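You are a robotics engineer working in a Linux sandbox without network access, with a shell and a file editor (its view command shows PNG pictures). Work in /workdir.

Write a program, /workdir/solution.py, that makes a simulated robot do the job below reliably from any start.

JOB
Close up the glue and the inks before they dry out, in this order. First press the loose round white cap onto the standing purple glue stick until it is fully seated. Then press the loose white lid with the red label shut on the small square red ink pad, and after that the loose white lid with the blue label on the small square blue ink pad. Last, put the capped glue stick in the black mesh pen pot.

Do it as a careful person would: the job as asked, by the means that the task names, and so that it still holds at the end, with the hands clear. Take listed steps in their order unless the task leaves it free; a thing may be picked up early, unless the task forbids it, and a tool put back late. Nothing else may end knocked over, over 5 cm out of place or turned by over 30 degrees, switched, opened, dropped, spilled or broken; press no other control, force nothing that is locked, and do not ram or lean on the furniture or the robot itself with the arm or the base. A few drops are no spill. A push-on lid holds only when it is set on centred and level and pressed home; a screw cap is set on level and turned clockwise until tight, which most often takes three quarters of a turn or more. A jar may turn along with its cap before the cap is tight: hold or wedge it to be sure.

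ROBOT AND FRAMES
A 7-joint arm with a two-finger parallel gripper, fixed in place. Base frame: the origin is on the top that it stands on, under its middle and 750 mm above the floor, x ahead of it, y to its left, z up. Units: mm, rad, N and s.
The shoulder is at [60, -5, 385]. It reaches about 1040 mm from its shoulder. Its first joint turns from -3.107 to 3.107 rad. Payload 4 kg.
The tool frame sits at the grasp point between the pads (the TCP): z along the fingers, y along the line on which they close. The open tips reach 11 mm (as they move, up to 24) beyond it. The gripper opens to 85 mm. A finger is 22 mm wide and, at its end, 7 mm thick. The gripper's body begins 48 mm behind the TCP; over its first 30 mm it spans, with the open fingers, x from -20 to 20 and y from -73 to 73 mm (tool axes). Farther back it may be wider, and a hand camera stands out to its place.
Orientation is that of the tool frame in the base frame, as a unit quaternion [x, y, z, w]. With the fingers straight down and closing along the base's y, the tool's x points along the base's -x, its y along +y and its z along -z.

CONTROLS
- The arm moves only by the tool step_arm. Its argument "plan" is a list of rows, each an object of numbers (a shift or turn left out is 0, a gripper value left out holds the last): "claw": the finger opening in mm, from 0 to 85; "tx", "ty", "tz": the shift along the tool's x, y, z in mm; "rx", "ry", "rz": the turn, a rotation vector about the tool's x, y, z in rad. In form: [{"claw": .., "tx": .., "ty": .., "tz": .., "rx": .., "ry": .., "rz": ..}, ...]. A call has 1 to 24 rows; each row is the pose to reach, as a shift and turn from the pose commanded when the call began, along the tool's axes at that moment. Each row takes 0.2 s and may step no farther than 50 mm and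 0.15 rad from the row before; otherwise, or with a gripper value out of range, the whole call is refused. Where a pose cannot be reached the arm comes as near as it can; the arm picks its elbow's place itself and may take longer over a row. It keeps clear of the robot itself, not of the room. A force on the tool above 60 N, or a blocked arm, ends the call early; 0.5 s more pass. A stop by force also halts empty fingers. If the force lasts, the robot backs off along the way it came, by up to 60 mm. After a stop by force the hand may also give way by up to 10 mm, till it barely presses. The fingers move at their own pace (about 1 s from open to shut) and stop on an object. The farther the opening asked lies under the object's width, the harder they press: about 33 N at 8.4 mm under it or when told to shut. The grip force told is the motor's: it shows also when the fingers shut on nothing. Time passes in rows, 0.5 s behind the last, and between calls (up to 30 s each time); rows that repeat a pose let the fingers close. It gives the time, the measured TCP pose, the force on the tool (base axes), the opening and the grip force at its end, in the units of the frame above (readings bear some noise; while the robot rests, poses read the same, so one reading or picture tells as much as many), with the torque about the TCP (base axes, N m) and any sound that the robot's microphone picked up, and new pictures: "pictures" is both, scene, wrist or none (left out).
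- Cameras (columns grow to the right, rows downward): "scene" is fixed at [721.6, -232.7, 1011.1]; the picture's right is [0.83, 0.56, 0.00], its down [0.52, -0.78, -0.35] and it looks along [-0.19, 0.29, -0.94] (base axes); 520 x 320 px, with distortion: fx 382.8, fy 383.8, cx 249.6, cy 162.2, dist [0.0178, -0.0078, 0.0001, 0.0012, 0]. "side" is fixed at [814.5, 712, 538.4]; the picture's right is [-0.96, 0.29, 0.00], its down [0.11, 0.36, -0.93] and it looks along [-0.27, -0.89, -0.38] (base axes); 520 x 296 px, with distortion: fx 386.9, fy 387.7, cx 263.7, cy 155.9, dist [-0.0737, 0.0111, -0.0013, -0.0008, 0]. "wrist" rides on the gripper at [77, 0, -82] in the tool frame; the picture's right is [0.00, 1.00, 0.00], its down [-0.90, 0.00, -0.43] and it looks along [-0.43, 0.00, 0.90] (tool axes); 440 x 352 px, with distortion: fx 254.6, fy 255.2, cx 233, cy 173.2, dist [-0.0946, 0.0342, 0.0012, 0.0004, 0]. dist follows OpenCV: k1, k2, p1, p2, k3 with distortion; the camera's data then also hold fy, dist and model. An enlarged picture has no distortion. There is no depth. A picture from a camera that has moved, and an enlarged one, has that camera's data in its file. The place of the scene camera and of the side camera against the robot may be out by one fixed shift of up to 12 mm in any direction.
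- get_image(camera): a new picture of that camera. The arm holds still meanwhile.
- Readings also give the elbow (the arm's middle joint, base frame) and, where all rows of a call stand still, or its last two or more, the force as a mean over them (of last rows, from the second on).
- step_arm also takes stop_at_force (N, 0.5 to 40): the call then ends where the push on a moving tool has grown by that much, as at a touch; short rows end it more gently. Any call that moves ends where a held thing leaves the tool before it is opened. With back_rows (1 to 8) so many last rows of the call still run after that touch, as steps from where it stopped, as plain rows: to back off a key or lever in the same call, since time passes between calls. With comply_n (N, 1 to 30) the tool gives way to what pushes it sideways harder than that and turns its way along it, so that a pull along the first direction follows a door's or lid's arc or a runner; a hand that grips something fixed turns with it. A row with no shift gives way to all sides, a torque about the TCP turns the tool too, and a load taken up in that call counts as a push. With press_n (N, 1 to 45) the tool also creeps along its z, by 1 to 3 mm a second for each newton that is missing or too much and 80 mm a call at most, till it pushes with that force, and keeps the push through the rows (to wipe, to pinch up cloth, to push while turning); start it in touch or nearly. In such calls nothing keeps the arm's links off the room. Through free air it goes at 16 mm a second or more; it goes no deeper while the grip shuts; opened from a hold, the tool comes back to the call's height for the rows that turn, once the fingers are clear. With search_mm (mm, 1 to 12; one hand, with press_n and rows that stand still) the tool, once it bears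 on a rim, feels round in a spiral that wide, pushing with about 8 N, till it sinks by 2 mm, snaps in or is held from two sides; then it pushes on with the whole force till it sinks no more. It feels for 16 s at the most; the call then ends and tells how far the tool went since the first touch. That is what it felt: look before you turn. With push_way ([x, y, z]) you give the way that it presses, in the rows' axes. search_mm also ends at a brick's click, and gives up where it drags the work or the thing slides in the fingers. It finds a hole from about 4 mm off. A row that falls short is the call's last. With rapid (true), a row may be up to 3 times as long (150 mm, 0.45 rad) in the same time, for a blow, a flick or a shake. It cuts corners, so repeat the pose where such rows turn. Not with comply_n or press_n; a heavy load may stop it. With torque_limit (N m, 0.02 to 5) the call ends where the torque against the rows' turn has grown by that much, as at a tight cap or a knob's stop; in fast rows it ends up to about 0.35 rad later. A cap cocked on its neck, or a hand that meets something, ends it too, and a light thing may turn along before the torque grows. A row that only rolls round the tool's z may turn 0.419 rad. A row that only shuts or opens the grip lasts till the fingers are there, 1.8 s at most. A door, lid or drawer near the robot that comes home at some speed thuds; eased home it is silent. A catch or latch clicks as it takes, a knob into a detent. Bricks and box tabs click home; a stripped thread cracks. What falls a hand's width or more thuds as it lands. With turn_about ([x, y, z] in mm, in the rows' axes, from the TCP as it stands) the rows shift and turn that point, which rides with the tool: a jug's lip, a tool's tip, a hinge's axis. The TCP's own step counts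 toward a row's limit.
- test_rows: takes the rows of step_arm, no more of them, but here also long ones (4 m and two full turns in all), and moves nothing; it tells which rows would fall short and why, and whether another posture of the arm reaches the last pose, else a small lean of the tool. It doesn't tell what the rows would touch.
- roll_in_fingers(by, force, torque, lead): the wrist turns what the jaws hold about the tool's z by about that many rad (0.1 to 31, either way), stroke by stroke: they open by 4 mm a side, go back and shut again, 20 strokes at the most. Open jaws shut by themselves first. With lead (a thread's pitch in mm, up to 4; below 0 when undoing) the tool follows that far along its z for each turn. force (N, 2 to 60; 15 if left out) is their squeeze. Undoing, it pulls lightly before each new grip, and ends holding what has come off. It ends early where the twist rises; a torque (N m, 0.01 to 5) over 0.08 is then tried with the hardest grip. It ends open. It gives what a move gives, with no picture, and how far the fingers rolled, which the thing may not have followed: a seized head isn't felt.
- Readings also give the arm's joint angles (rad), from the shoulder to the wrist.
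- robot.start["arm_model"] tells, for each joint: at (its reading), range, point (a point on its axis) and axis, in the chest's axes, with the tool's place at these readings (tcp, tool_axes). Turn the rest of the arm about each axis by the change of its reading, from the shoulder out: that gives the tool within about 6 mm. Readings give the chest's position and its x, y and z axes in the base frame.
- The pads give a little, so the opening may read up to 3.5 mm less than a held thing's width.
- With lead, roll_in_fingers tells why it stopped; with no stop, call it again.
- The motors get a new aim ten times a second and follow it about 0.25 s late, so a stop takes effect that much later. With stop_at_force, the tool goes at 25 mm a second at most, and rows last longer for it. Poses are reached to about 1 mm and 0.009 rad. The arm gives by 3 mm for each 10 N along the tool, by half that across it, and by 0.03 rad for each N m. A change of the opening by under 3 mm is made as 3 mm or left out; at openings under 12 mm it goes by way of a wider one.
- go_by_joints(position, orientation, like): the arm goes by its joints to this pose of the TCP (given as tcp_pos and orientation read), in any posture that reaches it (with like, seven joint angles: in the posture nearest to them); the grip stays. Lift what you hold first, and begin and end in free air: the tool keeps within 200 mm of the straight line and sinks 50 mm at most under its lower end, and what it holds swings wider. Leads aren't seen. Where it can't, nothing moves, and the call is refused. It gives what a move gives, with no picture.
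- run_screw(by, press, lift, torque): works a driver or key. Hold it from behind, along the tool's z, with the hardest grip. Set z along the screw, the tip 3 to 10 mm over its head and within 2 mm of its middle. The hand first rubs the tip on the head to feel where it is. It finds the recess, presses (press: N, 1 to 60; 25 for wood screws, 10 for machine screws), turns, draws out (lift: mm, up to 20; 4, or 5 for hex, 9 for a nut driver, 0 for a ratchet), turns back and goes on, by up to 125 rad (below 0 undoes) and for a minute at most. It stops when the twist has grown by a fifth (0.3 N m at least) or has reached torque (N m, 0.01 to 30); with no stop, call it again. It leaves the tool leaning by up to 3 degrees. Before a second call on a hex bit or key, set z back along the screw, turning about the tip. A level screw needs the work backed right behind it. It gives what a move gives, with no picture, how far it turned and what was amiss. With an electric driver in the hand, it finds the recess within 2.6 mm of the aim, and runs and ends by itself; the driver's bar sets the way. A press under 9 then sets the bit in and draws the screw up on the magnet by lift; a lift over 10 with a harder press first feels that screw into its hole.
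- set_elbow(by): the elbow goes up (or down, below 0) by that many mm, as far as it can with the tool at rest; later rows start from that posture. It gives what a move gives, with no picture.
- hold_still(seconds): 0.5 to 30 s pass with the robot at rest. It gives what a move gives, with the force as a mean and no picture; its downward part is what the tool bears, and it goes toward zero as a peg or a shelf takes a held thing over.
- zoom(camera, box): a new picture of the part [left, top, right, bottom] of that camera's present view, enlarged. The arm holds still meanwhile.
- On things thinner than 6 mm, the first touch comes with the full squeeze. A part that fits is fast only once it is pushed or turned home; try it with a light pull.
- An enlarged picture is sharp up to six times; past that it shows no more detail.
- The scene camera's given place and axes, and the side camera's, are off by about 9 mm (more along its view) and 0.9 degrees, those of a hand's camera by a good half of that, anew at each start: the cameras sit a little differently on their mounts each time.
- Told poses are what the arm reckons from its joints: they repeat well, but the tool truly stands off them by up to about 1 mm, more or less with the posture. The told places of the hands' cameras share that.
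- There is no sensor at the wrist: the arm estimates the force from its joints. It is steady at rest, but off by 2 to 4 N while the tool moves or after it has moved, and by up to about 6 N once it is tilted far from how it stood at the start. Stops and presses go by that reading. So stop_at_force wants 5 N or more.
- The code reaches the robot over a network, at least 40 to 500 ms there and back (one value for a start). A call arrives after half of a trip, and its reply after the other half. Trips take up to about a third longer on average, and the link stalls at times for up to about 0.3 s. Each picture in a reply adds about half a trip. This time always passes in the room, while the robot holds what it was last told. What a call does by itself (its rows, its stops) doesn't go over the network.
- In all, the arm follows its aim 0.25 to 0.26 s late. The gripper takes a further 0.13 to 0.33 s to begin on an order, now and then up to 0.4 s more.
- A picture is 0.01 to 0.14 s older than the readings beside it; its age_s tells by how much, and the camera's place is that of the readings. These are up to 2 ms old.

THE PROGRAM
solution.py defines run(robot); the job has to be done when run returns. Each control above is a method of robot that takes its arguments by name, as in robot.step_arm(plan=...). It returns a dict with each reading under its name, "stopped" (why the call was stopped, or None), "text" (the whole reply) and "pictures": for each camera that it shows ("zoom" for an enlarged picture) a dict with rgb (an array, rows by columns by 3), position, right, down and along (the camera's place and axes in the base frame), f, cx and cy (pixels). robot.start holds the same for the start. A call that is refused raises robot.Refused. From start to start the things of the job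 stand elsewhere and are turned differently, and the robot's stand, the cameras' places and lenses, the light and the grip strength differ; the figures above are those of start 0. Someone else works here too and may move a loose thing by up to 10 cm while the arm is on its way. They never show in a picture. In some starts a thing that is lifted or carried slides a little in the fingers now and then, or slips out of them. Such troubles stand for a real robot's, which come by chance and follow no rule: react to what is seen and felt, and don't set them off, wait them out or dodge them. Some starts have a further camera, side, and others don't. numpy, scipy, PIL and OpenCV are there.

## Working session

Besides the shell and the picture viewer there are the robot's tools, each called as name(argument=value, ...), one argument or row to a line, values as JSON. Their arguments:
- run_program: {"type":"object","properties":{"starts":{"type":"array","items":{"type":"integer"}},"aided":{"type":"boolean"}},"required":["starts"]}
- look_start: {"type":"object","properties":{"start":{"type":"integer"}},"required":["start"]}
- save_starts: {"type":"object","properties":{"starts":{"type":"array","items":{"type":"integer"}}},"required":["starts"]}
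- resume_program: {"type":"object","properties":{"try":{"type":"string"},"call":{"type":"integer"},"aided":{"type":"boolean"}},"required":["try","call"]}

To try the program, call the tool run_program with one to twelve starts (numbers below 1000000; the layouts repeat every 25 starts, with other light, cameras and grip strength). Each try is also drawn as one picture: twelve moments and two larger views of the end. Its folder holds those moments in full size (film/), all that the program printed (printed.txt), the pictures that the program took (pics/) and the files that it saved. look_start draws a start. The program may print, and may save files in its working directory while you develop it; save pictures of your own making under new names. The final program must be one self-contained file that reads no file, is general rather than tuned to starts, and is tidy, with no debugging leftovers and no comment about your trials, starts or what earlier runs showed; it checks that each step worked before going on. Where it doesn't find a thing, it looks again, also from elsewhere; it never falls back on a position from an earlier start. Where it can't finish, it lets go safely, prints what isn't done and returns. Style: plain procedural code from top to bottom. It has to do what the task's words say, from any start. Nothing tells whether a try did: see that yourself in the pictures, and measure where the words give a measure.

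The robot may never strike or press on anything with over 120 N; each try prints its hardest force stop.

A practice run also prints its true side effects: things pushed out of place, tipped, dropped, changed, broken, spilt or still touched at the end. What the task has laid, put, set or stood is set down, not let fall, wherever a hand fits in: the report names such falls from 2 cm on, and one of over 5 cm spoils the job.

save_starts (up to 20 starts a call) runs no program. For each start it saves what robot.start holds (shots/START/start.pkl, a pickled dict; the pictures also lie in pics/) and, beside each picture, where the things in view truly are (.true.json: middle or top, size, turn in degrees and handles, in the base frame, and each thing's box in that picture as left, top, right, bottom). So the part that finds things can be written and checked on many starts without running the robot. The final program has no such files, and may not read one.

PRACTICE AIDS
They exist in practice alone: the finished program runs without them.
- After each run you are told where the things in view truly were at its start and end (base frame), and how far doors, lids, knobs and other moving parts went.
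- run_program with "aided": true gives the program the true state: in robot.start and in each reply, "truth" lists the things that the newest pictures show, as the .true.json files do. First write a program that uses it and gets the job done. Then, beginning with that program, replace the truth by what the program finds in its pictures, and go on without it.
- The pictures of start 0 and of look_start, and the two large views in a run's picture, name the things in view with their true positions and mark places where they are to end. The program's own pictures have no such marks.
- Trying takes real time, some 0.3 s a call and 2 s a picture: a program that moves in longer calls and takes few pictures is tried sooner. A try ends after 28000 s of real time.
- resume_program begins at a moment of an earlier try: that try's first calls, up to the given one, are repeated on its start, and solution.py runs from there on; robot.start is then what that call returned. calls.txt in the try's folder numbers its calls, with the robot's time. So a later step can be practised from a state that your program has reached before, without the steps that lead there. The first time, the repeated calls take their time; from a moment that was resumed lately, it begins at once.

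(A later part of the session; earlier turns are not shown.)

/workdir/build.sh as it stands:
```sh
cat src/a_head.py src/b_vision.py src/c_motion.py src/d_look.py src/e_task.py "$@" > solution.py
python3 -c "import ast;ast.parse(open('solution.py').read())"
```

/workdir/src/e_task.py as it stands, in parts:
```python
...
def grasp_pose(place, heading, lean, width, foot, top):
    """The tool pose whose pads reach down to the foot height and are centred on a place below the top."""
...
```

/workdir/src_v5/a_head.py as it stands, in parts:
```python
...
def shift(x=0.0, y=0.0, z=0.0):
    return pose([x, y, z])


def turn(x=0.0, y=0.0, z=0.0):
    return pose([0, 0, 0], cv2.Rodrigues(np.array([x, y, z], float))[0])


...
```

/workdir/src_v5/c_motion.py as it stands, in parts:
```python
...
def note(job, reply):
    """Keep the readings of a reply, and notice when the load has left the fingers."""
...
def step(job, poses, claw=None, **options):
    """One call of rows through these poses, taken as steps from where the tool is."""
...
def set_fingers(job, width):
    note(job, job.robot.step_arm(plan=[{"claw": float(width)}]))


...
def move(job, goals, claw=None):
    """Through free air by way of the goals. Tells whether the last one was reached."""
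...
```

resume_program(
  try="038_start17",
  call=128,
)

```text
start 17: the program ran to its end; ended at 131 s after 0 calls; force stops 0; side effects: red pad/cap is still touched; picture: runs/042_start17/film.png
truly, at the start (base frame, mm): purple glue stick middle [831.0, -234.0, 44.0], turned -68.0 degrees; red ink pad middle [670.0, -183.0, 10.0], turned 86.0 degrees; blue ink pad middle [544.0, 7.0, 10.0], turned -151.0 degrees; pen pot middle [811.0, -44.0, 49.0], turned -156.0 degrees; stamp case lid middle [185.0, -369.0, 16.0], turned to -0.0 degrees (shut 0.0, open 178.0); bone stamp middle [227.0, -390.0, 6.0], turned 180.0 degrees; mister pump head middle [25.0, -350.0, 111.0], slid to -0.0 (shut 0.0, open 5.0); bowl stamp middle [185.0, -344.0, 6.0], turned 180.0 degrees; stamp case middle [185.0, -367.0, 5.0], turned 180.0 degrees; black ink pad middle [396.0, -380.0, 11.0], turned 161.0 degrees; black ink pad lid middle [396.0, -380.0, 6.0], turned 161.0 degrees; heart stamp middle [145.0, -388.0, 6.0], turned 180.0 degrees; stamp scrubbing pad middle [190.0, -220.0, 7.0], turned 180.0 degrees; stamp cleaner mister middle [25.0, -350.0, 50.0], turned 180.0 degrees; dog stamp middle [498.0, -372.0, 19.0], turned 180.0 degrees; small acrylic block middle [480.0, -286.0, 12.0], turned -175.0 degrees
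truly, at the end (base frame, mm): purple glue stick middle [831.0, -236.0, 44.0], turned -68.0 degrees; red ink pad middle [670.0, -183.0, 10.0], turned 86.0 degrees; blue ink pad middle [544.0, 7.0, 10.0], turned -151.0 degrees; pen pot middle [811.0, -44.0, 49.0], turned -156.0 degrees; red ink pad lid middle [671.0, -184.0, 19.0], turned 176.0 degrees; white card scrap middle [610.0, -283.0, 0.0], its own corners [[665.0, -242.0, 0.0], [557.0, -241.0, 0.0], [556.0, -325.0, 0.0], [664.0, -326.0, 0.0]], 100% lying open; purple glue stick cap middle [831.0, -236.0, 83.0], turned -178.0 degrees; small acrylic block middle [480.0, -286.0, 12.0], turned -175.0 degrees; dog stamp middle [498.0, -372.0, 19.0], turned 180.0 degrees; large acrylic block middle [497.0, -373.0, 9.0], turned 0.0 degrees; black ink pad middle [396.0, -380.0, 11.0], turned 161.0 degrees; black ink pad lid middle [396.0, -380.0, 6.0], turned 161.0 degrees; brown ink pad lid middle [662.0, -522.0, 18.0], turned -147.0 degrees; brown ink pad middle [662.0, -522.0, 10.0], turned -147.0 degrees; blue ink pad lid middle [340.0, -10.0, 6.0], turned 180.0 degrees; stamping platform lid middle [1040.0, -245.0, 14.0], turned to -0.3 degrees (shut 0.0, open 180.0)
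truly, parts that move: stamp case lid turns from 0 (shut) to 178 (open) degrees: -0 at the start, -0 to -0 on the way, -0 at the end; mister pump head slides from 0 (shut) to 5 (open) mm: -0 at the start, -0 to -0 on the way, -0 at the end; stamping platform lid turns from 0 (shut) to 180 (open) degrees: -0.3 at the start, -0.3 to -0.3 on the way, -0.3 at the end
['tcp_pos: [669.8, -183.4, 40.2]', 'contact_force: [-1.7, -1.2, -0.3]', 'grip_width: 50.0', "stopped in row 7: the force on the tool changed by as much as was asked; the commanded pose now lies on the row's line, as far along as the tool got"] stopped in row 7: the force on the tool changed by as much as was asked; the commanded pose now lies on the row's line, as far along as the tool got
```

resume_program(
  try="038_start17",
  call=139,
)

```text
start 17: the program ran to its end; ended at 142 s after 0 calls; force stops 0; side effects: red pad/cap is still touched; picture: runs/043_start17/film.png
truly, at the start (base frame, mm): purple glue stick middle [831.0, -234.0, 44.0], turned -68.0 degrees; red ink pad middle [670.0, -183.0, 10.0], turned 86.0 degrees; blue ink pad middle [544.0, 7.0, 10.0], turned -151.0 degrees; pen pot middle [811.0, -44.0, 49.0], turned -156.0 degrees; stamp case lid middle [185.0, -369.0, 16.0], turned to -0.0 degrees (shut 0.0, open 178.0); bone stamp middle [227.0, -390.0, 6.0], turned 180.0 degrees; mister pump head middle [25.0, -350.0, 111.0], slid to -0.0 (shut 0.0, open 5.0); bowl stamp middle [185.0, -344.0, 6.0], turned 180.0 degrees; stamp case middle [185.0, -367.0, 5.0], turned 180.0 degrees; black ink pad middle [396.0, -380.0, 11.0], turned 161.0 degrees; black ink pad lid middle [396.0, -380.0, 6.0], turned 161.0 degrees; heart stamp middle [145.0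, -388.0, 6.0], turned 180.0 degrees; stamp scrubbing pad middle [190.0, -220.0, 7.0], turned 180.0 degrees; stamp cleaner mister middle [25.0, -350.0, 50.0], turned 180.0 degrees; dog stamp middle [498.0, -372.0, 19.0], turned 180.0 degrees; small acrylic block middle [480.0, -286.0, 12.0], turned -175.0 degrees
truly, at the end (base frame, mm): purple glue stick middle [831.0, -236.0, 44.0], turned -68.0 degrees; red ink pad middle [671.0, -184.0, 10.0], turned 86.0 degrees; blue ink pad middle [544.0, 7.0, 10.0], turned -151.0 degrees; pen pot middle [811.0, -44.0, 49.0], turned -156.0 degrees; red ink pad lid middle [672.0, -184.0, 19.0], turned 176.0 degrees; white card scrap middle [610.0, -283.0, 0.0], its own corners [[665.0, -242.0, 0.0], [557.0, -241.0, 0.0], [556.0, -325.0, 0.0], [664.0, -326.0, 0.0]], 100% lying open; purple glue stick cap middle [831.0, -236.0, 83.0], turned -178.0 degrees; small acrylic block middle [480.0, -286.0, 12.0], turned -175.0 degrees; dog stamp middle [498.0, -372.0, 19.0], turned 180.0 degrees; large acrylic block middle [497.0, -373.0, 9.0], turned 0.0 degrees; brown ink pad lid middle [662.0, -522.0, 18.0], turned -147.0 degrees; black ink pad middle [396.0, -380.0, 11.0], turned 161.0 degrees; brown ink pad middle [662.0, -522.0, 10.0], turned -147.0 degrees; black ink pad lid middle [396.0, -380.0, 6.0], turned 161.0 degrees; stamping platform lid middle [1040.0, -245.0, 14.0], turned to -0.3 degrees (shut 0.0, open 180.0); woof word stamp middle [1035.0, -265.0, 10.0], turned 0.0 degrees
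truly, parts that move: stamp case lid turns from 0 (shut) to 178 (open) degrees: -0 at the start, -0 to -0 on the way, -0 at the end; mister pump head slides from 0 (shut) to 5 (open) mm: -0 at the start, -0 to -0 on the way, -0 at the end; stamping platform lid turns from 0 (shut) to 180 (open) degrees: -0.3 at the start, -0.3 to -0.3 on the way, -0.3 at the end
['tcp_pos: [672.1, -184.7, 48.9]', 'contact_force: [-4.8, -1.6, 12.6]', 'grip_width: 0.0'] None
```

resume_program(
  try="038_start17",
  call=136,
)

```text
start 17: the program ran to its end; ended at 140 s after 0 calls; force stops 0; side effects: red pad/cap is still touched; picture: runs/044_start17/film.png
truly, at the start (base frame, mm): purple glue stick middle [831.0, -234.0, 44.0], turned -68.0 degrees; red ink pad middle [670.0, -183.0, 10.0], turned 86.0 degrees; blue ink pad middle [544.0, 7.0, 10.0], turned -151.0 degrees; pen pot middle [811.0, -44.0, 49.0], turned -156.0 degrees; stamp case lid middle [185.0, -369.0, 16.0], turned to -0.0 degrees (shut 0.0, open 178.0); bone stamp middle [227.0, -390.0, 6.0], turned 180.0 degrees; mister pump head middle [25.0, -350.0, 111.0], slid to -0.0 (shut 0.0, open 5.0); bowl stamp middle [185.0, -344.0, 6.0], turned 180.0 degrees; stamp case middle [185.0, -367.0, 5.0], turned 180.0 degrees; black ink pad middle [396.0, -380.0, 11.0], turned 161.0 degrees; black ink pad lid middle [396.0, -380.0, 6.0], turned 161.0 degrees; heart stamp middle [145.0, -388.0, 6.0], turned 180.0 degrees; stamp scrubbing pad middle [190.0, -220.0, 7.0], turned 180.0 degrees; stamp cleaner mister middle [25.0, -350.0, 50.0], turned 180.0 degrees; dog stamp middle [498.0, -372.0, 19.0], turned 180.0 degrees; small acrylic block middle [480.0, -286.0, 12.0], turned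 -175.0 degrees
truly, at the end (base frame, mm): purple glue stick middle [831.0, -236.0, 44.0], turned -68.0 degrees; red ink pad middle [670.0, -183.0, 10.0], turned 86.0 degrees; blue ink pad middle [544.0, 7.0, 10.0], turned -151.0 degrees; pen pot middle [811.0, -44.0, 49.0], turned -156.0 degrees; red ink pad lid middle [671.0, -184.0, 19.0], turned 176.0 degrees; white card scrap middle [610.0, -283.0, 0.0], its own corners [[665.0, -242.0, 0.0], [557.0, -241.0, 0.0], [556.0, -325.0, 0.0], [664.0, -326.0, 0.0]], 100% lying open; purple glue stick cap middle [831.0, -236.0, 83.0], turned -178.0 degrees; small acrylic block middle [480.0, -286.0, 12.0], turned -175.0 degrees; dog stamp middle [498.0, -372.0, 19.0], turned 180.0 degrees; large acrylic block middle [497.0, -373.0, 9.0], turned 0.0 degrees; brown ink pad lid middle [662.0, -522.0, 18.0], turned -147.0 degrees; black ink pad middle [396.0, -380.0, 11.0], turned 161.0 degrees; brown ink pad middle [662.0, -522.0, 10.0], turned -147.0 degrees; black ink pad lid middle [396.0, -380.0, 6.0], turned 161.0 degrees; stamping platform lid middle [1040.0, -245.0, 14.0], turned to -0.3 degrees (shut 0.0, open 180.0); woof word stamp middle [1035.0, -265.0, 10.0], turned 0.0 degrees
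truly, parts that move: stamp case lid turns from 0 (shut) to 178 (open) degrees: -0 at the start, -0 to -0 on the way, -0 at the end; mister pump head slides from 0 (shut) to 5 (open) mm: -0 at the start, -0 to -0 on the way, -0 at the end; stamping platform lid turns from 0 (shut) to 180 (open) degrees: -0.3 at the start, -0.3 to -0.3 on the way, -0.3 at the end
['tcp_pos: [671.3, -184.5, 49.2]', 'contact_force: [-0.9, -2.2, 0.3]', 'grip_width: 0.0', 'heard: snap', "stopped in row 3: the force on the tool changed by as much as was asked; the commanded pose now lies on the row's line, as far along as the tool got"] stopped in row 3: the force on the tool changed by as much as was asked; the commanded pose now lies on the row's line, as far along as the tool got
```

resume_program(
  try="038_start17",
  call=138,
)

```text
start 17: the program ran to its end; ended at 142 s after 0 calls; force stops 0; side effects: red pad/cap is still touched; picture: runs/045_start17/film.png
truly, at the start (base frame, mm): purple glue stick middle [831.0, -234.0, 44.0], turned -68.0 degrees; red ink pad middle [670.0, -183.0, 10.0], turned 86.0 degrees; blue ink pad middle [544.0, 7.0, 10.0], turned -151.0 degrees; pen pot middle [811.0, -44.0, 49.0], turned -156.0 degrees; stamp case lid middle [185.0, -369.0, 16.0], turned to -0.0 degrees (shut 0.0, open 178.0); bone stamp middle [227.0, -390.0, 6.0], turned 180.0 degrees; mister pump head middle [25.0, -350.0, 111.0], slid to -0.0 (shut 0.0, open 5.0); bowl stamp middle [185.0, -344.0, 6.0], turned 180.0 degrees; stamp case middle [185.0, -367.0, 5.0], turned 180.0 degrees; black ink pad middle [396.0, -380.0, 11.0], turned 161.0 degrees; black ink pad lid middle [396.0, -380.0, 6.0], turned 161.0 degrees; heart stamp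 middle [145.0, -388.0, 6.0], turned 180.0 degrees; stamp scrubbing pad middle [190.0, -220.0, 7.0], turned 180.0 degrees; stamp cleaner mister middle [25.0, -350.0, 50.0], turned 180.0 degrees; dog stamp middle [498.0, -372.0, 19.0], turned 180.0 degrees; small acrylic block middle [480.0, -286.0, 12.0], turned -175.0 degrees
truly, at the end (base frame, mm): purple glue stick middle [831.0, -236.0, 44.0], turned -68.0 degrees; red ink pad middle [671.0, -184.0, 10.0], turned 86.0 degrees; blue ink pad middle [544.0, 7.0, 10.0], turned -151.0 degrees; pen pot middle [811.0, -44.0, 49.0], turned -156.0 degrees; red ink pad lid middle [672.0, -184.0, 19.0], turned 176.0 degrees; white card scrap middle [610.0, -283.0, 0.0], its own corners [[665.0, -242.0, 0.0], [557.0, -241.0, 0.0], [556.0, -325.0, 0.0], [664.0, -326.0, 0.0]], 100% lying open; purple glue stick cap middle [831.0, -236.0, 83.0], turned -178.0 degrees; small acrylic block middle [480.0, -286.0, 12.0], turned -175.0 degrees; dog stamp middle [498.0, -372.0, 19.0], turned 180.0 degrees; large acrylic block middle [497.0, -373.0, 9.0], turned 0.0 degrees; brown ink pad lid middle [662.0, -522.0, 18.0], turned -147.0 degrees; black ink pad middle [396.0, -380.0, 11.0], turned 161.0 degrees; brown ink pad middle [662.0, -522.0, 10.0], turned -147.0 degrees; black ink pad lid middle [396.0, -380.0, 6.0], turned 161.0 degrees; stamping platform lid middle [1040.0, -245.0, 14.0], turned to -0.3 degrees (shut 0.0, open 180.0); woof word stamp middle [1035.0, -265.0, 10.0], turned 0.0 degrees
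truly, parts that move: stamp case lid turns from 0 (shut) to 178 (open) degrees: -0 at the start, -0 to -0 on the way, -0 at the end; mister pump head slides from 0 (shut) to 5 (open) mm: -0 at the start, -0 to -0 on the way, -0 at the end; stamping platform lid turns from 0 (shut) to 180 (open) degrees: -0.3 at the start, -0.3 to -0.3 on the way, -0.3 at the end
['tcp_pos: [672.1, -184.7, 49.0]', 'contact_force: [-3.9, -1.9, 8.8]', 'grip_width: 0.0'] None
```

```bash
cd /workdir && grep -H "stop_at_force.*heard: snap" runs/*/out.txt | cut -c1-150 | head -30; echo; grep -c "press_home True" runs/*/out.txt | awk -F: '{s+=$2} END{print s, "presses"}'; cat > src/x_diag.py <<'EOF'


np.set_printoptions(suppress=True, linewidth=200, precision=2)
def run(robot):
    job = SimpleNamespace(robot=robot, places={}, spots=[], failed=[], not_there=[], tumbled=set(), pot_belongs=None, held=None, sounds="")
    note(job, robot.start)
    note0 = note
    def spy(job, reply):
        note0(job, reply)
        print(job.tool[:3, 3], job.force, job.width, [r for r in reply["text"].splitlines() if r.startswith("heard")], (job.stopped or "")[:50])
    globals()["note"] = spy
    for k in range(7):
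        step(job, [shift(z=-3) @ job.tool])
        if job.stopped: break
    step(job, [shift(z=z) @ job.tool for z in (10, 20, 30, 40, 50, 60, 80)])
    lid = shift(671, -184, 13) @ turn(z=np.radians(-4))
    tool = lid @ grasp_pose((0, 0), 0, 0, 50, 3, 10.5)
    move(job, [shift(z=45) @ tool], 66)
    move(job, [tool], 66)
    set_fingers(job, 41)
    step(job, [shift(z=z) @ job.tool for z in (3, 6, 10, 15, 20, 30, 40)])
    note(job, robot.hold_still(seconds=1))
EOF
sh build.sh src/x_diag.py
```

```text
runs/014_start6/out.txt:    step {'stop_at_force': 7} [474.8  92.3 100.3] F [1.1 0.3 0.9] heard: snap 
runs/015_start11/out.txt:    step {'stop_at_force': 7} [375.  259.  100.1] F [ 4.1  0.3 -0.5] heard: snap 
runs/015_start14/out.txt:    step {'stop_at_force': 7} [339.4 226.7 100.1] F [-1.4 -2.2  1.9] heard: snap 
runs/015_start2/out.txt:    step {'stop_at_force': 7} [373.3  45.7 101.4] F [ 0.4 -0.4  0.2] heard: snap 
runs/015_start5/out.txt:    step {'stop_at_force': 7} [863.6  90.2 101.4] F [-0.7  0.5 -1.4] heard: snap 
runs/018_start13/out.txt:    step {'stop_at_force': 7} [ 547.7 -154.9   97.6] F [-0.1  0.2  0.1] heard: snap 
runs/018_start14/out.txt:    step {'stop_at_force': 7} [340.2 226.5  99.7] F [-2.5 -1.7  2.2] heard: snap 
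runs/018_start27/out.txt:    step {'stop_at_force': 7} [374.1  45.8 101.8] F [ 1.9  0.3 -1.2] heard: snap 
runs/018_start7/out.txt:    step {'stop_at_force': 7} [ 341.7 -288.8  100.5] F [-0.6  1.2  0.2] heard: snap 
runs/018_start8/out.txt:    step {'stop_at_force': 7} [586.   42.2 100.3] F [ 1.3 -0.9  0.6] heard: snap 
runs/023_start32/out.txt:    step {'stop_at_force': 7} [ 341.3 -288.9   99.5] F [-0.4 -0.3 -0.6] heard: snap 
runs/023_start32/out.txt:      step {'stop_at_force': 7} [  58.2 -485.3   28.1] F [-0.3  1.1  0.6] heard: snap 
runs/023_start32/out.txt:      step {'stop_at_force': 7} [  40.7 -491.1   28.6] F [0.4 0.6 0.7] heard: snap stopped in row 3: the force on the tool ch
runs/023_start32/out.txt:      step {'stop_at_force': 7} [  33.6 -481.    25. ] F [-1.9  0.6 -0.5] heard: snap 
runs/023_start32/out.txt:      step {'stop_at_force': 7} [  65.8 -529.4   95.1] F [ 0.7  2.7 -0.1] heard: snap stopped in row 3: the force on the tool
runs/023_start32/out.txt:    step {'stop_at_force': 7} [  54.5 -524.2  100. ] F [-0.3 -0.7  0.6] heard: snap 
runs/024_start30/out.txt:    step {'stop_at_force': 7} [862.7  91.6 101.1] F [-0.9 -0.5  1. ] heard: snap 
runs/024_start30/out.txt:      step {'stop_at_force': 7} [ 502.7 -153.6   27.7] F [-1.   0.8  1.4] heard: snap 
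runs/024_start30/out.txt:      step {'stop_at_force': 7} [ 490.5 -103.8   90.4] F [ 0.4 -0.3  0. ] heard: snap stopped in row 3: the force on the tool
runs/024_start30/out.txt:    step {'stop_at_force': 7} [ 498.5 -115.   101.5] F [-0.6  0.4  0.9] heard: snap 
runs/024_start34/out.txt:    step {'stop_at_force': 7} [475.2 -65.9 100.2] F [-2.7  1.5  2.4] heard: snap 
runs/024_start34/out.txt:      step {'stop_at_force': 7} [578.5 140.4  26.7] F [0.7 0.5 0.6] heard: snap 
runs/024_start34/out.txt:      step {'stop_at_force': 7} [524.4 134.7  89.7] F [-3.3  0.1  1.2] heard: snap stopped in row 5: the force on the tool ch
runs/024_start34/out.txt:    step {'stop_at_force': 7} [539.7 132.  100.8] F [-0.5  0.2  0.1] heard: snap 
runs/025_start35/out.txt:    step {'stop_at_force': 7} [416.9 350.2 101. ] F [-2.5 -0.2  0.5] heard: snap 
runs/025_start35/out.txt:      step {'stop_at_force': 7} [349.4 557.5  25.2] F [-1.4 -0.2 -0.2] heard: snap 
runs/025_start35/out.txt:      step {'stop_at_force': 7} [347.4 550.6  25.7] F [-2.3  0.1 -0.8] heard: snap 
runs/025_start35/out.txt:      step {'stop_at_force': 7} [363.3 425.6  96.3] F [-1.   3.4  1.6] heard: snap stopped in row 3: the force on the tool ch
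runs/025_start35/out.txt:    step {'stop_at_force': 7} [351.2 424.5 100.7] F [-1.2 -0.1  1.8] heard: snap 
runs/025_start35/out.txt:    step {'stop_at_force': 7} [325.3 407.6 100.6] F [-1.8 -0.6  1.2] heard: snap 

171 presses
```

resume_program(
  try="038_start17",
  call=141,
)

```text
start 17: the program ran to its end; ended at 158 s after 13 calls; force stops 0; side effects: red pad was pushed out of place; red pad/cap is still touched; picture: runs/046_start17/film.png
truly, at the start (base frame, mm): purple glue stick middle [831.0, -234.0, 44.0], turned -68.0 degrees; red ink pad middle [670.0, -183.0, 10.0], turned 86.0 degrees; blue ink pad middle [544.0, 7.0, 10.0], turned -151.0 degrees; pen pot middle [811.0, -44.0, 49.0], turned -156.0 degrees; stamp case lid middle [185.0, -369.0, 16.0], turned to -0.0 degrees (shut 0.0, open 178.0); bone stamp middle [227.0, -390.0, 6.0], turned 180.0 degrees; mister pump head middle [25.0, -350.0, 111.0], slid to -0.0 (shut 0.0, open 5.0); bowl stamp middle [185.0, -344.0, 6.0], turned 180.0 degrees; stamp case middle [185.0, -367.0, 5.0], turned 180.0 degrees; black ink pad middle [396.0, -380.0, 11.0], turned 161.0 degrees; black ink pad lid middle [396.0, -380.0, 6.0], turned 161.0 degrees; heart stamp middle [145.0, -388.0, 6.0], turned 180.0 degrees; stamp scrubbing pad middle [190.0, -220.0, 7.0], turned 180.0 degrees; stamp cleaner mister middle [25.0, -350.0, 50.0], turned 180.0 degrees; dog stamp middle [498.0, -372.0, 19.0], turned 180.0 degrees; small acrylic block middle [480.0, -286.0, 12.0], turned -175.0 degrees
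truly, at the end (base frame, mm): purple glue stick middle [831.0, -236.0, 44.0], turned -68.0 degrees; red ink pad middle [667.0, -183.0, 50.0], turned 87.0 degrees; blue ink pad middle [544.0, 7.0, 10.0], turned -151.0 degrees; pen pot middle [811.0, -44.0, 49.0], turned -156.0 degrees; red ink pad lid middle [667.0, -183.0, 60.0], turned 176.0 degrees; white card scrap middle [610.0, -283.0, 0.0], its own corners [[665.0, -242.0, 0.0], [557.0, -241.0, 0.0], [556.0, -325.0, 0.0], [664.0, -326.0, 0.0]], 100% lying open; purple glue stick cap middle [831.0, -236.0, 83.0], turned -178.0 degrees; small acrylic block middle [480.0, -286.0, 12.0], turned -175.0 degrees; dog stamp middle [498.0, -372.0, 19.0], turned 180.0 degrees; large acrylic block middle [497.0, -373.0, 9.0], turned 0.0 degrees; brown ink pad lid middle [662.0, -522.0, 18.0], turned -147.0 degrees; black ink pad middle [396.0, -380.0, 11.0], turned 161.0 degrees; brown ink pad middle [662.0, -522.0, 10.0], turned -147.0 degrees; black ink pad lid middle [396.0, -380.0, 6.0], turned 161.0 degrees; stamping platform lid middle [1040.0, -245.0, 14.0], turned to -0.3 degrees (shut 0.0, open 180.0); woof word stamp middle [1035.0, -265.0, 10.0], turned 0.0 degrees
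truly, parts that move: stamp case lid turns from 0 (shut) to 178 (open) degrees: -0 at the start, -0 to -0 on the way, -0 at the end; mister pump head slides from 0 (shut) to 5 (open) mm: -0 at the start, -0 to -0 on the way, -0 at the end; stamping platform lid turns from 0 (shut) to 180 (open) degrees: -0.3 at the start, -0.3 to -0.3 on the way, -0.3 at the end
[ 672.4 -184.8   48.7] [-7.4 -0.2 25. ] 0.0 [] 
[ 672.7 -184.9   48.6] [-9.8  0.7 29.8] 0.0 [] 
[ 673.5 -185.1   48.6] [-11.3   1.   34.5] 0.0 [] 
[ 674.  -185.2   48.5] [-12.    1.1  38.1] 0.0 [] 
[ 674.6 -185.7   48.4] [-14.    1.5  43. ] 0.0 [] 
[ 675.1 -185.8   48.4] [-15.2   1.5  47.2] 0.0 [] 
[ 675.2 -185.8   48.6] [-16.4   2.5  51.2] 0.0 [] 
[ 669.  -183.8   92.7] [-1.8 -1.6 -2.6] 0.0 [] 
[ 671.2 -184.2   81.3] [-0.1 -3.1 -0.8] 46.1 [] 
[ 670.7 -183.8   37.5] [-0.7 -2.  -0.4] 65.9 [] 
[ 671.  -183.9   37.6] [-0.2 -1.7  0.3] 50.0 [] 
[ 671.2 -183.6   78. ] [-1.3 -0.2 -0.6] 50.0 [] 
[ 671.2 -183.7   77.6] [-1.2  0.  -0.8] 50.0 []
```

```bash
cd /workdir && cat > q6.py <<'EOF'
import re,glob,numpy as np
rows=[]
for f in sorted(glob.glob("runs/0[1-3]*/out.txt")):
    t=open(f).read()
    for m in re.finditer(r"((?:.*\n){5})\s*press_home (.*)\n((?:.*\n)*?)\s*-> press_home (\w+)",t):
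        steps=re.findall(r"step (\{.*?\}) \[(.*?)\] F \[(.*?)\] (heard: snap)?",m[3])
        if not steps: continue
        z=[float(s[1].split()[2]) for s in steps]; F=[float(s[2].split()[2]) for s in steps]
        k=next((i for i,s in enumerate(steps) if s[3]),None)
        pre="heard: snap" in m[1] and "stop_at_force" in m[1]
        if k is None: continue
        rows.append((f[5:-8],m[2],k,pre,F[k-1] if k else None,F[k],round(z[max(k-1,0)]-z[k],1),round(z[0]-min(z),1),len(z)))
print(len(rows))
for r in rows:
    if r[2]<=1 or r[6]<0.6: print(r)
for n in ("cap","red lid","blue lid"):
    v=[r[4] for r in rows if r[1]==n and r[4] is not None]; print(n,np.percentile(v,[0,10,25,50,75,90,100]))
EOF
python3 q6.py
```

```text
170
('015_start11', 'cap', 1, False, -1.5, 8.8, 1.3, 1.7, 6)
('018_start27', 'cap', 1, False, 0.1, 12.0, 1.2, 1.3, 3)
('024_start34', 'blue lid', 1, False, 2.0, 14.2, 1.7, 1.8, 3)
('025_start37', 'cap', 2, False, 10.4, 11.2, 0.4, 1.2, 4)
('026_start26', 'cap', 3, False, 12.1, 14.4, 0.3, 1.4, 5)
('026_start36', 'cap', 1, False, 0.4, 10.6, 1.5, 1.6, 3)
('029_start52', 'blue lid', 4, False, 15.7, 19.0, 0.5, 1.5, 6)
('031_start58', 'red lid', 1, False, 0.7, 13.5, 1.5, 1.7, 3)
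('032_start58', 'red lid', 0, False, None, 1.2, 0.0, 0.0, 1)
('034_start81', 'cap', 1, False, -0.2, 9.8, 1.2, 1.4, 4)
('034_start86', 'cap', 3, False, 17.9, 23.5, 0.5, 1.3, 5)
('036_start83', 'red lid', 0, False, None, -0.3, 0.0, 0.9, 4)
('036_start87', 'blue lid', 1, False, 0.9, 11.8, 1.3, 1.6, 4)
cap [-1.5  10.3  12.1  16.05 20.15 23.21 26.4 ]
red lid [ 0.7   9.68 12.35 15.5  17.35 20.16 25.3 ]
blue lid [ 0.9  10.24 12.   15.1  17.8  20.08 24.7 ]
```

```bash
cd /workdir && sh build.sh && cmp solution.py final_v1.py; wc -l solution.py src/*.py; cat src/e_task.py
```

```text
  1520 solution.py
   145 src/a_head.py
   343 src/b_vision.py
   240 src/c_motion.py
   271 src/d_look.py
   521 src/e_task.py
     1 src/w_pick.py
    22 src/x_diag.py
    23 src/x_exp.py
     6 src/y_noside.py
    17 src/y_room.py
    50 src/y_trouble.py
    83 src/z_debug.py
  3242 total
# ---------------------------------------------------------------- planning grasps

LEANS = np.radians(np.arange(-25, 66, 5))
# The hand's lean as it takes a fallen thing, and by how much that changes before it sets it down.
QUARTER_TURNS = np.radians([(-25, 90), (-35, 90), (-45, 90), (45, -90), (55, -90), (65, -90)])
PLAIN_LIFTS = np.radians([(0, 0), (20, 0), (40, 0), (50, 0)])
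# Where the leaning hand does not fit into a far pot, it lets go this much nearer and higher.
POT_RELEASES = [(0, 0), (0, 8), (0, 16), (14, 28)]


def pad_points(width):
    """Points over a finger's pad, in the tool frame and midway between the fingers."""
    x, z = np.meshgrid(np.linspace(-11, 11, 23), np.linspace(0, 37, 38))
    on_pad = np.hypot(np.maximum(np.abs(x) - 7.5, 0), np.maximum(3.5 - z, 0)) <= 3.5
    return np.column_stack([x[on_pad], 0 * x[on_pad], fingertip(width) - z[on_pad]])


def grasp_pose(place, heading, lean, width, foot, top):
    """The tool pose whose pads reach down to the foot height and are centred on a place below the top."""
    axes = hand_axes(heading, lean)
    points = carry_points(axes, pad_points(width))
    height = foot - points[:, 2].min()
    centre = points[points[:, 2] + height < top].mean(0)
    return shift(place[0] - centre[0], place[1] - centre[1], height) @ axes


def grasp_cost(job, tool, width, points):
    cost = strain(tool, width + 14, points)
    if cost < np.inf:
        back = tool @ shift(z=-45)
        high = shift(z=max(0, 150 - back[2, 3])) @ back
        cost += 0.3 * strain(back, width + 14, points) + 0.1 * strain(high, width, points)
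    return cost + 4 * sum(alike(tool, failed, 8) for failed in job.failed)


def upright_grasps(job, name):
    """Ways to hold an upright thing above its foot, as (cost, tool pose, opening), best first."""
    frame, kind = job.places[name], THINGS[name]
    points = obstacles(job, name, HOME[name].base if over_base(job, name, frame, 15) and frame[2, 3] > 8 else None)
    foot, top = kind.hold - 7.5, kind.height - 1
    headings = bearing(frame[:3, 3]) - yaw_of(frame) + np.arange(-9, 10) * np.pi / 12
    if kind.shape is LID:
        foot, top = 2, 10.5
        ways = [(k * np.pi / 2, (along, 0), 50, abs(along) / 4) for k in range(4) for along in (0, -10, 10)]
        ways += [((k + 0.5) * np.pi / 2, (0, 0), 64, 5) for k in range(4)]
    elif kind.shape is POT:
        ways = [(heading, (0, wall), 5, 0) for heading in headings for wall in (-39, 39)]
    else:
        ways = [(heading, (0, 0), 25, 0) for heading in headings]
    options = []
    for heading, place, width, extra in ways:
        for lean in LEANS[LEANS < 0.7] if kind.shape is POT else LEANS:
            tool = frame @ turn(z=heading) @ grasp_pose(place, 0, lean, width, foot, top)
            options.append((extra + grasp_cost(job, tool, width, points), tool, width))
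    return cheapest_first(options)


def seats(job, name):
    """The poses in which a thing may be let go on its base, as (cost, pose)."""
    base = job.places[HOME[name].base]
    yaws = np.arange(24) * np.pi / 12 if THINGS[name].round else yaw_of(base) + np.arange(4) * np.pi / 2
    inward = -turn(z=bearing(base[:3, 3]))[:3, 0]
    return [(high / 2, shift(*base[:3, 3] + near * inward + (HOME[name].seat + high) * UP) @ turn(z=yaw))
            for near, high in (POT_RELEASES if HOME[name].base == "pot" else [(0, 0)]) for yaw in yaws]


def hover(name):
    """How far above its seat a thing passes safely over its base."""
    return THINGS[HOME[name].base].height - HOME[name].seat + THINGS[name].sag + 12


def seat_options(job, name, grip, width):
    """The seats that can be reached with this grip, as (cost, seat), best first."""
    base = HOME[name].base
    points = obstacles(job, name, None if base == "pot" else base)
    options = []
    for cost, seat in seats(job, name):
        tool = seat @ inverse(grip)
        cost += strain(tool, width + 10, points)
        if cost < np.inf:
            options.append((cost + 0.3 * strain(shift(z=hover(name)) @ tool, width, points), seat))
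    return cheapest_first(options)


def plan_grasp(job, name):
    """The grasp that suits both the place of a thing and its base, as (tool pose, opening), or None."""
    best, plan = np.inf, None
    for cost, tool, width in upright_grasps(job, name):
        if cost < best:
            for seat_cost, _ in seat_options(job, name, inverse(tool) @ job.places[name], width)[:1]:
                if cost + seat_cost < best:
                    best, plan = cost + seat_cost, (tool, width)
    return plan


def fallen_grasps(job, name, frame, ways):
    """Ways to hold a fallen thing and lift it or turn it toward upright, as (cost, tool pose, new attitude)."""
    kind, points = THINGS[name], obstacles(job, name)
    if abs(frame[2, 2]) < 0.7:
        headings = np.arctan2(frame[1, 2], frame[0, 2]) + np.radians([0, 180])
    else:
        headings = yaw_of(frame) + np.radians(np.arange(0, 360, 30 if kind.round else 90))
    options = []
    for heading, (lean, swing) in product(headings, ways):
        axes = hand_axes(heading, lean)
        quarter = hand_axes(heading, lean + swing) @ inverse(axes)
        landed = resting(name, quarter @ frame)
        if swing and landed[2, 2] < frame[2, 2] + 0.5:
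            continue
        for hold in [kind.hold] if swing else np.arange(kind.hold, 0, -30):
            tool = shift(*carry_points(frame, hold * UP)) @ axes @ shift(z=8 - fingertip(kind.width))
            for rest, upward in ((frame, UP), (landed, quarter[2, :3])):
                lowest = carry_points(rest @ inverse(frame) @ tool, pad_points(kind.width))[:, 2].min()
                tool = shift(*max(0, 2.5 - lowest) * upward) @ tool
            options.append((grasp_cost(job, tool, kind.width, points), tool, landed))
    return cheapest_first(options)


def free_spots(job, name):
    """Places on the table where things have stood, or between those, with room for this one."""
    points = obstacles(job, name)
    known = job.spots + [middle(other, frame)[:2] for other, frame in job.places.items() if other != "pot"]
    spots = [(a + b) / 2 for k, a in enumerate(known) for b in known[k:]]
    if job.pot_belongs is not None:
        spots = [spot for spot in spots if np.linalg.norm(spot - job.pot_belongs[:2, 3]) > 120]
    return [spot for spot in spots if cdist([spot], points[:, :2]).min() > THINGS[name].width / 2 + 25]


def landings(job, name, attitude, grip, near):
    """Poses in which to set a thing down in this attitude, as (cost, pose), best first."""
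    points, rest = obstacles(job, name), resting(name, attitude)
    options = []
    for spot in free_spots(job, name):
        for yaw in np.radians(np.arange(0, 360, 30)):
            frame = shift(*spot) @ turn(z=yaw) @ rest
            if cdist(carry_points(frame, skin(name))[:, :2], points[:, :2]).min() > 15:
                cost = grasp_cost(job, frame @ inverse(grip), THINGS[name].width, points)
                options.append((cost + np.linalg.norm(spot - near) / 200, frame))
    return cheapest_first(options)


# ---------------------------------------------------------------- taking and setting down

TRIES = 12


def back_off(job, distance=45, claw=None):
    move(job, [job.tool @ shift(z=-distance)], claw)


def take(job, name, tool, width):
    """Pick a thing up with this grasp. Tells whether it is in the hand."""
    planned = job.places[name]
    arrived = travel(job, tool @ shift(z=-45), width + 14)
    frame = measure(job, name, planned) if arrived else None
    if arrived and frame is None:
        job.not_there.append((name, planned))
    if frame is None or not same_pose(name, frame, planned):
        job.failed.append(tool)
        return False
    job.places[name], sideways = frame, (inverse(tool) @ planned)[1, 3]
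    tool = shift(*middle(name, frame) - middle(name, planned)) @ tool
    reached = move(job, [tool @ shift(z=-36)]) and feel_way(job, tool[:3, 3] - job.tool[:3, 3])
    if reached:
        set_fingers(job, max(width - 9, 0))
    if not reached or abs(job.width - width) > 4:
        job.failed.append(tool)
        set_fingers(job, width + 14)
        back_off(job)
        return False
    if bulk(name, frame)[:, 2].min() < 5 and name != "pot":
        job.spots.append(middle(name, frame)[:2])
    job.grip = inverse(job.tool) @ job.places.pop(name)
    job.grip[1, 3] = sideways
    job.held, job.held_width = name, job.width
    return True


def lower(job, distance, pace=4):
    """Down until the load bears on something, and take the push off it again."""
    aim = job.tool[2, 3] - distance
    feel_way(job, -distance * UP, pace)
    if not job.stopped and job.tool[2, 3] > aim + 2:
        step(job, [shift(z=job.tool[2, 3] - aim - 2) @ job.tool])


def let_go(job):
    if job.held:
        job.places[job.held] = job.tool @ job.grip
        job.held = None
        set_fingers(job, job.held_width + 10)
        back_off(job)


def put_down(job, frame):
    """Set the load on the table in this pose, or, failing that, straight down."""
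    name = job.held
    if frame is not None and travel(job, shift(z=12 + THINGS[name].sag) @ frame @ inverse(job.grip)):
        if job.held and measure_grip(job):
            move(job, [shift(z=8) @ frame @ inverse(job.grip)])
    if job.held:
        lower(job, bulk(name, job.tool @ job.grip)[:, 2].min() + 6)
        let_go(job)
    job.tumbled.add(name)


def set_aside(job):
    """Put the load down on a free part of the table, upright if the grip allows it."""
    if job.held:
        frame = job.tool @ job.grip
        options = (landings(job, job.held, UPRIGHT, job.grip, job.spots[-1])
                   or landings(job, job.held, frame, job.grip, job.spots[-1]))
        put_down(job, options[0][1] if options else None)


def turn_over(job, name):
    """Give a fallen thing a quarter turn toward upright, or lay it where it can be turned. Tells whether it tried."""
    frame = job.places[name]
    spot = middle(name, frame)[:2]
    for ways in (QUARTER_TURNS, PLAIN_LIFTS):
        options = [(cost + landing_cost, tool, landing)
                   for cost, tool, landed in fallen_grasps(job, name, frame, ways)[:6]
                   for landing_cost, landing in landings(job, name, landed, inverse(tool) @ frame, spot)]
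        options = [(cost + (0 if is_upright(landing) else next_cost), tool, landing)
                   for cost, tool, landing in cheapest_first(options)[:150]
                   for next_cost, *_ in fallen_grasps(job, name, landing, QUARTER_TURNS)[:1] or [(np.inf,)]]
        for _, tool, landing in cheapest_first(options)[:1]:
            if take(job, name, tool, THINGS[name].width):
                put_down(job, landing)
            return True
    return False


def relocate(job, name, spots):
    """Carry an upright thing, without turning it, to the first of these spots in reach. Tells whether there is one."""
    frame, points, grasps = job.places[name], obstacles(job, name), upright_grasps(job, name)
    for spot in spots if grasps else []:
        landing = shift(*spot) @ turn(z=yaw_of(frame))
        options = [(cost + grasp_cost(job, landing @ inverse(frame) @ tool, width, points), tool, width)
                   for cost, tool, width in grasps]
        for _, tool, width in cheapest_first(options)[:1]:
            if take(job, name, tool, width):
                put_down(job, landing)
            return True
    return False


def clear_round(job, name, ends):
    """Move a tall thing, other than this one, away from these places. Tells whether it tried."""
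    def distance(spot):
        return min(cdist([spot], ends).min(), 220)

    tall = [other for other in ("stick", "capped stick", "pot") if other in job.places and other != name]
    for other in sorted(tall, key=lambda other: distance(job.places[other][:2, 3])):
        if 5 < distance(job.places[other][:2, 3]) < 220 and locate(job, other) and is_upright(job.places[other]):
            place = job.places[other]
            options = [(np.linalg.norm(spot - place[:2, 3]) - 10 * distance(spot), spot)
                       for spot in free_spots(job, other) if distance(spot) > distance(place[:2, 3])]
            if relocate(job, other, [spot for _, spot in cheapest_first(options)]):
                if other == "pot" and job.pot_belongs is None:
                    job.pot_belongs = place
                return True
    return False


def make_room(job, name):
    """Move a thing to where one grasp serves to take it home, or else move a tall thing out of the way."""
    frame, base = job.places[name], job.places[HOME[name].base]

    def serves(spot):
        places = {**job.places, name: shift(*spot) @ turn(z=yaw_of(frame))}
        return plan_grasp(SimpleNamespace(places=places, failed=[]), name) is not None

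    ends = np.array([frame[:2, 3], base[:2, 3]])
    spots = sorted(free_spots(job, name), key=lambda spot: np.linalg.norm(spot - ends.mean(0)))
    if not (relocate(job, name, filter(serves, spots[:6])) or (frame[2, 2] < 0.99 and turn_over(job, name))):
        clear_round(job, name, ends if upright_grasps(job, name) else ends[:1])


def put_pot_back(job):
    """Return the pot to its place if it was moved out of the way."""
    for _ in range(TRIES):
        if job.pot_belongs is None:
            return
        if not locate(job, "pot"):
            break
        if apart(job.places["pot"], job.pot_belongs) < 15:
            job.pot_belongs = None
        elif not relocate(job, "pot", [job.pot_belongs[:2, 3]]):
            break
    print("The pot is not back in its place.")


def line_up(job, goal, slack):
    """Bring the tool right onto the goal; the joints stick on small steps, so come down on it afresh."""
    for attempt in range(7):
        miss = goal[:3, 3] - job.tool[:3, 3]
        if job.stopped or np.hypot(*miss[:2]) < slack * (1 + 0.1 * attempt):
            return
        aim = shift(*miss * (1 if attempt == 0 else 0.7)) @ job.tool
        above = shift(z=7) @ aim
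        run_up = shift(*2 * unit(np.r_[-miss[:2], 0])) @ above
        step(job, [shift(z=6) @ job.tool, run_up, above, shift(z=3.5) @ aim, aim, aim])


def aim_at_base(job):
    """Carry the load to just over its base and measure both. Gives the tool pose that seats it, or None."""
    name, base = job.held, HOME[job.held].base
    options = seat_options(job, name, job.grip, job.width)
    if not options:
        return None
    seat = options[0][1]
    tool = seat @ inverse(job.grip)
    backward = -unit(tool[:3, 0] * [1, 1, 0]) * (THINGS[base].width * (0.6 + 0.65 * np.hypot(*tool[:2, 2])) + 8)
    if not (travel(job, shift(*backward + hover(name) * UP) @ tool) and job.held):
        return None
    frame = measure(job, base, job.places[base])
    if frame is None or not is_upright(frame):
        return None
    job.places[base] = sight_neck(job, frame) if base == "stick" else frame
    likeness = [(np.linalg.norm((other - seat) * [99, 99, 99, 1]), other) for _, other in seats(job, name)]
    seat = cheapest_first(likeness)[0][1]
    for _ in range(3):
        tool = seat @ inverse(job.grip)
        move(job, [shift(z=hover(name)) @ tool, shift(z=hover(name) - 7) @ tool])
        if not (job.held and measure_grip(job)):
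            return None
        if alike(tool, seat @ inverse(job.grip)):
            return seat @ inverse(job.grip)
        if strain(seat @ inverse(job.grip), job.width, obstacles(job, base)) == np.inf:
            return None
    return None


def set_on_base(job):
    """Lower the load onto its base, centred and level, and let go. Tells whether it sits there."""
    name, home = job.held, HOME[job.held]
    entry, lost = home.entry - home.seat, 0
    for attempt in range(10):
        goal = aim_at_base(job)
        if goal is None:
            lost += 1
            if lost < 3 and job.held and locate(job, home.base) and job.held and is_upright(job.places[home.base]):
                continue
            break
        if attempt > 1:
            goal = shift(*0.7 * turn(z=2.4 * attempt)[:3, 0]) @ goal
        job.sounds = ""
        move(job, [shift(z=hover(name) - 7) @ goal, shift(z=entry + 3.5) @ goal, shift(z=entry) @ goal])
        line_up(job, shift(z=entry) @ goal, home.slack)
        if job.held:
            short = (goal @ job.grip)[2, 3] - job.places[home.base][2, 3] - home.seat
            lower(job, entry + max(5 - short, 0), 1.5)
        if not job.held:
            break
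        if -4 < job.tool[2, 3] - goal[2, 3] < (4 if home.base == "pot" else 2.6):
            let_go(job)
            return True
        move(job, [shift(z=goal[2, 3] + hover(name) - job.tool[2, 3]) @ job.tool])
        if not job.held:
            break
    set_aside(job)
    return False


def carry_home(job, name):
    plan = plan_grasp(job, name)
    if plan is None:
        make_room(job, name)
    return plan is not None and take(job, name, *plan) and set_on_base(job)


# ---------------------------------------------------------------- the job

def snapped(job):
    return job.sounds.rfind("snap") > job.sounds.rfind("pop")


def push_down(job):
    """From just above a thing, press on it ever harder without dragging it, past its snap and firmly; then ease off."""
    rest = job.force[2]
    feel_way(job, -15 * UP)
    touch, depth, home = job.tool, np.zeros(3), False
    while not home and depth[2] > -24 and job.force[2] - rest < 45 and touch[2, 3] - job.tool[2, 3] < 6:
        home = snapped(job) and job.force[2] - rest > 17
        push = np.r_[0.8 * (touch[:2, 3] - job.tool[:2, 3]), -3]
        step(job, [shift(*push) @ job.tool])
        depth += push
        if job.stopped:
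            depth[:], home = 0, True
    # Far out the arm is soft and counts as blocked if it leans in longer, so more force comes in short strokes.
    for force in (36, 50):
        if not home and not snapped(job) and 8 < job.force[2] - rest < force - 5:
            extra = depth * (force / max(job.force[2] - rest, 15) - 1)
            step(job, [shift(*extra * t) @ job.tool for t in (0.5, 1, 1, 0.5, 0)])
            if job.stopped:
                depth[:], home = 0, True
    ways_back = [-depth * t for t in (0.25, 0.5, 0.75, 1)] + [z * UP - depth for z in (4, 8, 16)]
    step(job, [shift(*way) @ job.tool for way in ways_back])


def press_home(job, name):
    """Press on the middle of a cap or lid with the shut fingers. Tells whether it snapped home."""
    frame = measure(job, name, job.places[name])
    if frame is None or not over_base(job, name, frame, 6):
        return False
    job.places[name] = frame
    top = carry_points(frame, THINGS[name].height * UP)
    points = obstacles(job, name, HOME[name].base)
    tools = [grasp_pose(top, bearing(top) + heading, lean, 0, top[2], top[2] + 0.6)
             for heading in np.radians(np.arange(-90, 91, 15)) for lean in LEANS]
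    options = cheapest_first((strain(tool, 0, points) + 0.3 * strain(shift(z=30) @ tool, 0, points), tool)
                             for tool in tools)
    if not options or not travel(job, shift(z=10) @ options[0][1], 0):
        return False
    line_up(job, shift(z=10) @ options[0][1], 1.0)
    push_down(job)
    back_off(job, 45, 60)
    frame = measure(job, name, frame)
    if frame is None or not over_base(job, name, frame, 12):
        return False
    job.places[name] = frame
    return snapped(job)


def stand_up(job, name):
    """Find a thing, and stand it up if it has fallen over. Tells whether it stands."""
    for _ in range(TRIES):
        if not locate(job, name):
            return False
        if is_upright(job.places[name]):
            return True
        if not (turn_over(job, name) or clear_round(job, name, [middle(name, job.places[name])[:2]])):
            return False
    return False


def close(job, name):
    """Set a cap or lid on its base and press it home. Tells whether it holds."""
    home, pressed = HOME[name], False
    job.sounds = ""
    for _ in range(TRIES):
        covered = name in job.tumbled and over_base(job, name, job.places[name], 35)
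        if not ((covered or stand_up(job, home.base)) and stand_up(job, name)):
            return False
        frame = job.places[name]
        in_place = over_base(job, name, frame, 3) and abs(frame[2, 3] - home.seat) < 4 and frame[2, 2] > 0.995
        pressed = (in_place and not pressed) or carry_home(job, name)
        if pressed:
            if press_home(job, name):
                return True
            job.tumbled.add(name)
    return False


def stick_in_pot(job):
    """Look whether the stick's purple hides part of the pot's floor."""
    if not locate(job, "pot"):
        return False
    pot = job.places["pot"]
    view = zoom_on(job, "wrist", bulk("pot", pot), 5)
    floor = rings(round_levels(*[(radius, 4.3) for radius in range(4, 38, 4)]))
    floor = floor[unhidden("pot", floor, carry_points(inverse(pot), view.camera[:3, 3]))]
    return len(floor) > 0 and sample(view.colours["purple"], project(view, carry_points(pot, floor))).mean() > 0.04


def stow_stick(job):
    """Stand the capped stick in the pot. Tells whether it is there."""
    for _ in range(TRIES):
        if not (locate(job, "pot") and stand_up(job, "capped stick")):
            return False
        put_pot_back(job)
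        carry_home(job, "capped stick")
        if stick_in_pot(job):
            return True
    return False


def get_ready(job):
    """Turn the camera outward, calibrate it, and find where the things are."""
    step(job, [job.tool @ turn(z=job.joints[6] * t) for t in np.linspace(0, 1, 11)[1:]])
    mounts = [(None, calibrate(job), job.mount)]
    for lookout in LOOKOUTS[:3]:
        if mounts[-1][1] < 0.88 and travel(job, lookout):
            mounts.append((None, calibrate(job), job.mount))
    job.mount = best_first(mounts)[0][2]
    search(job, ["pot", "stick", "blue pad", "blue lid", "red pad", "red lid", "cap"])


def do_job(job, to_do):
    """Work through the steps in their order, and strike each one off when it has worked."""
    get_ready(job)
    for name in ("cap", "red lid", "blue lid"):
        shut = close(job, name)
        put_pot_back(job)
        if not shut:
            return
        to_do.pop(0)
        if name == "cap":
            job.places["capped stick"] = shift(*job.places.pop("cap")[:2, 3])
            del job.places["stick"]
    if stow_stick(job):
        to_do.pop(0)


def run(robot):
    pictures = robot.start["pictures"]
    job = SimpleNamespace(robot=robot, places={}, spots=[], failed=[], not_there=[], tumbled=set(),
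                          pot_belongs=None, held=None, sounds="")
    note(job, robot.start)
    job.lenses = {camera: make_view(pictures[camera], camera_pose(pictures[camera]))
                  for camera in ("scene", "side", "wrist") if camera in pictures}
    job.mount = job.told_mount = inverse(job.tool) @ camera_pose(pictures["wrist"])
    to_do = ["cap the glue stick", "shut the red ink pad", "shut the blue ink pad", "put the glue stick in the pot"]
    try:
        do_job(job, to_do)
    except robot.Refused as refusal:
        print(f"The robot refused a call: {refusal}")
    set_aside(job)
    move(job, [raised(job, job.tool)])
    print("Not done: " + "; ".join(to_do) + "." if to_do else "The job is done.")
```

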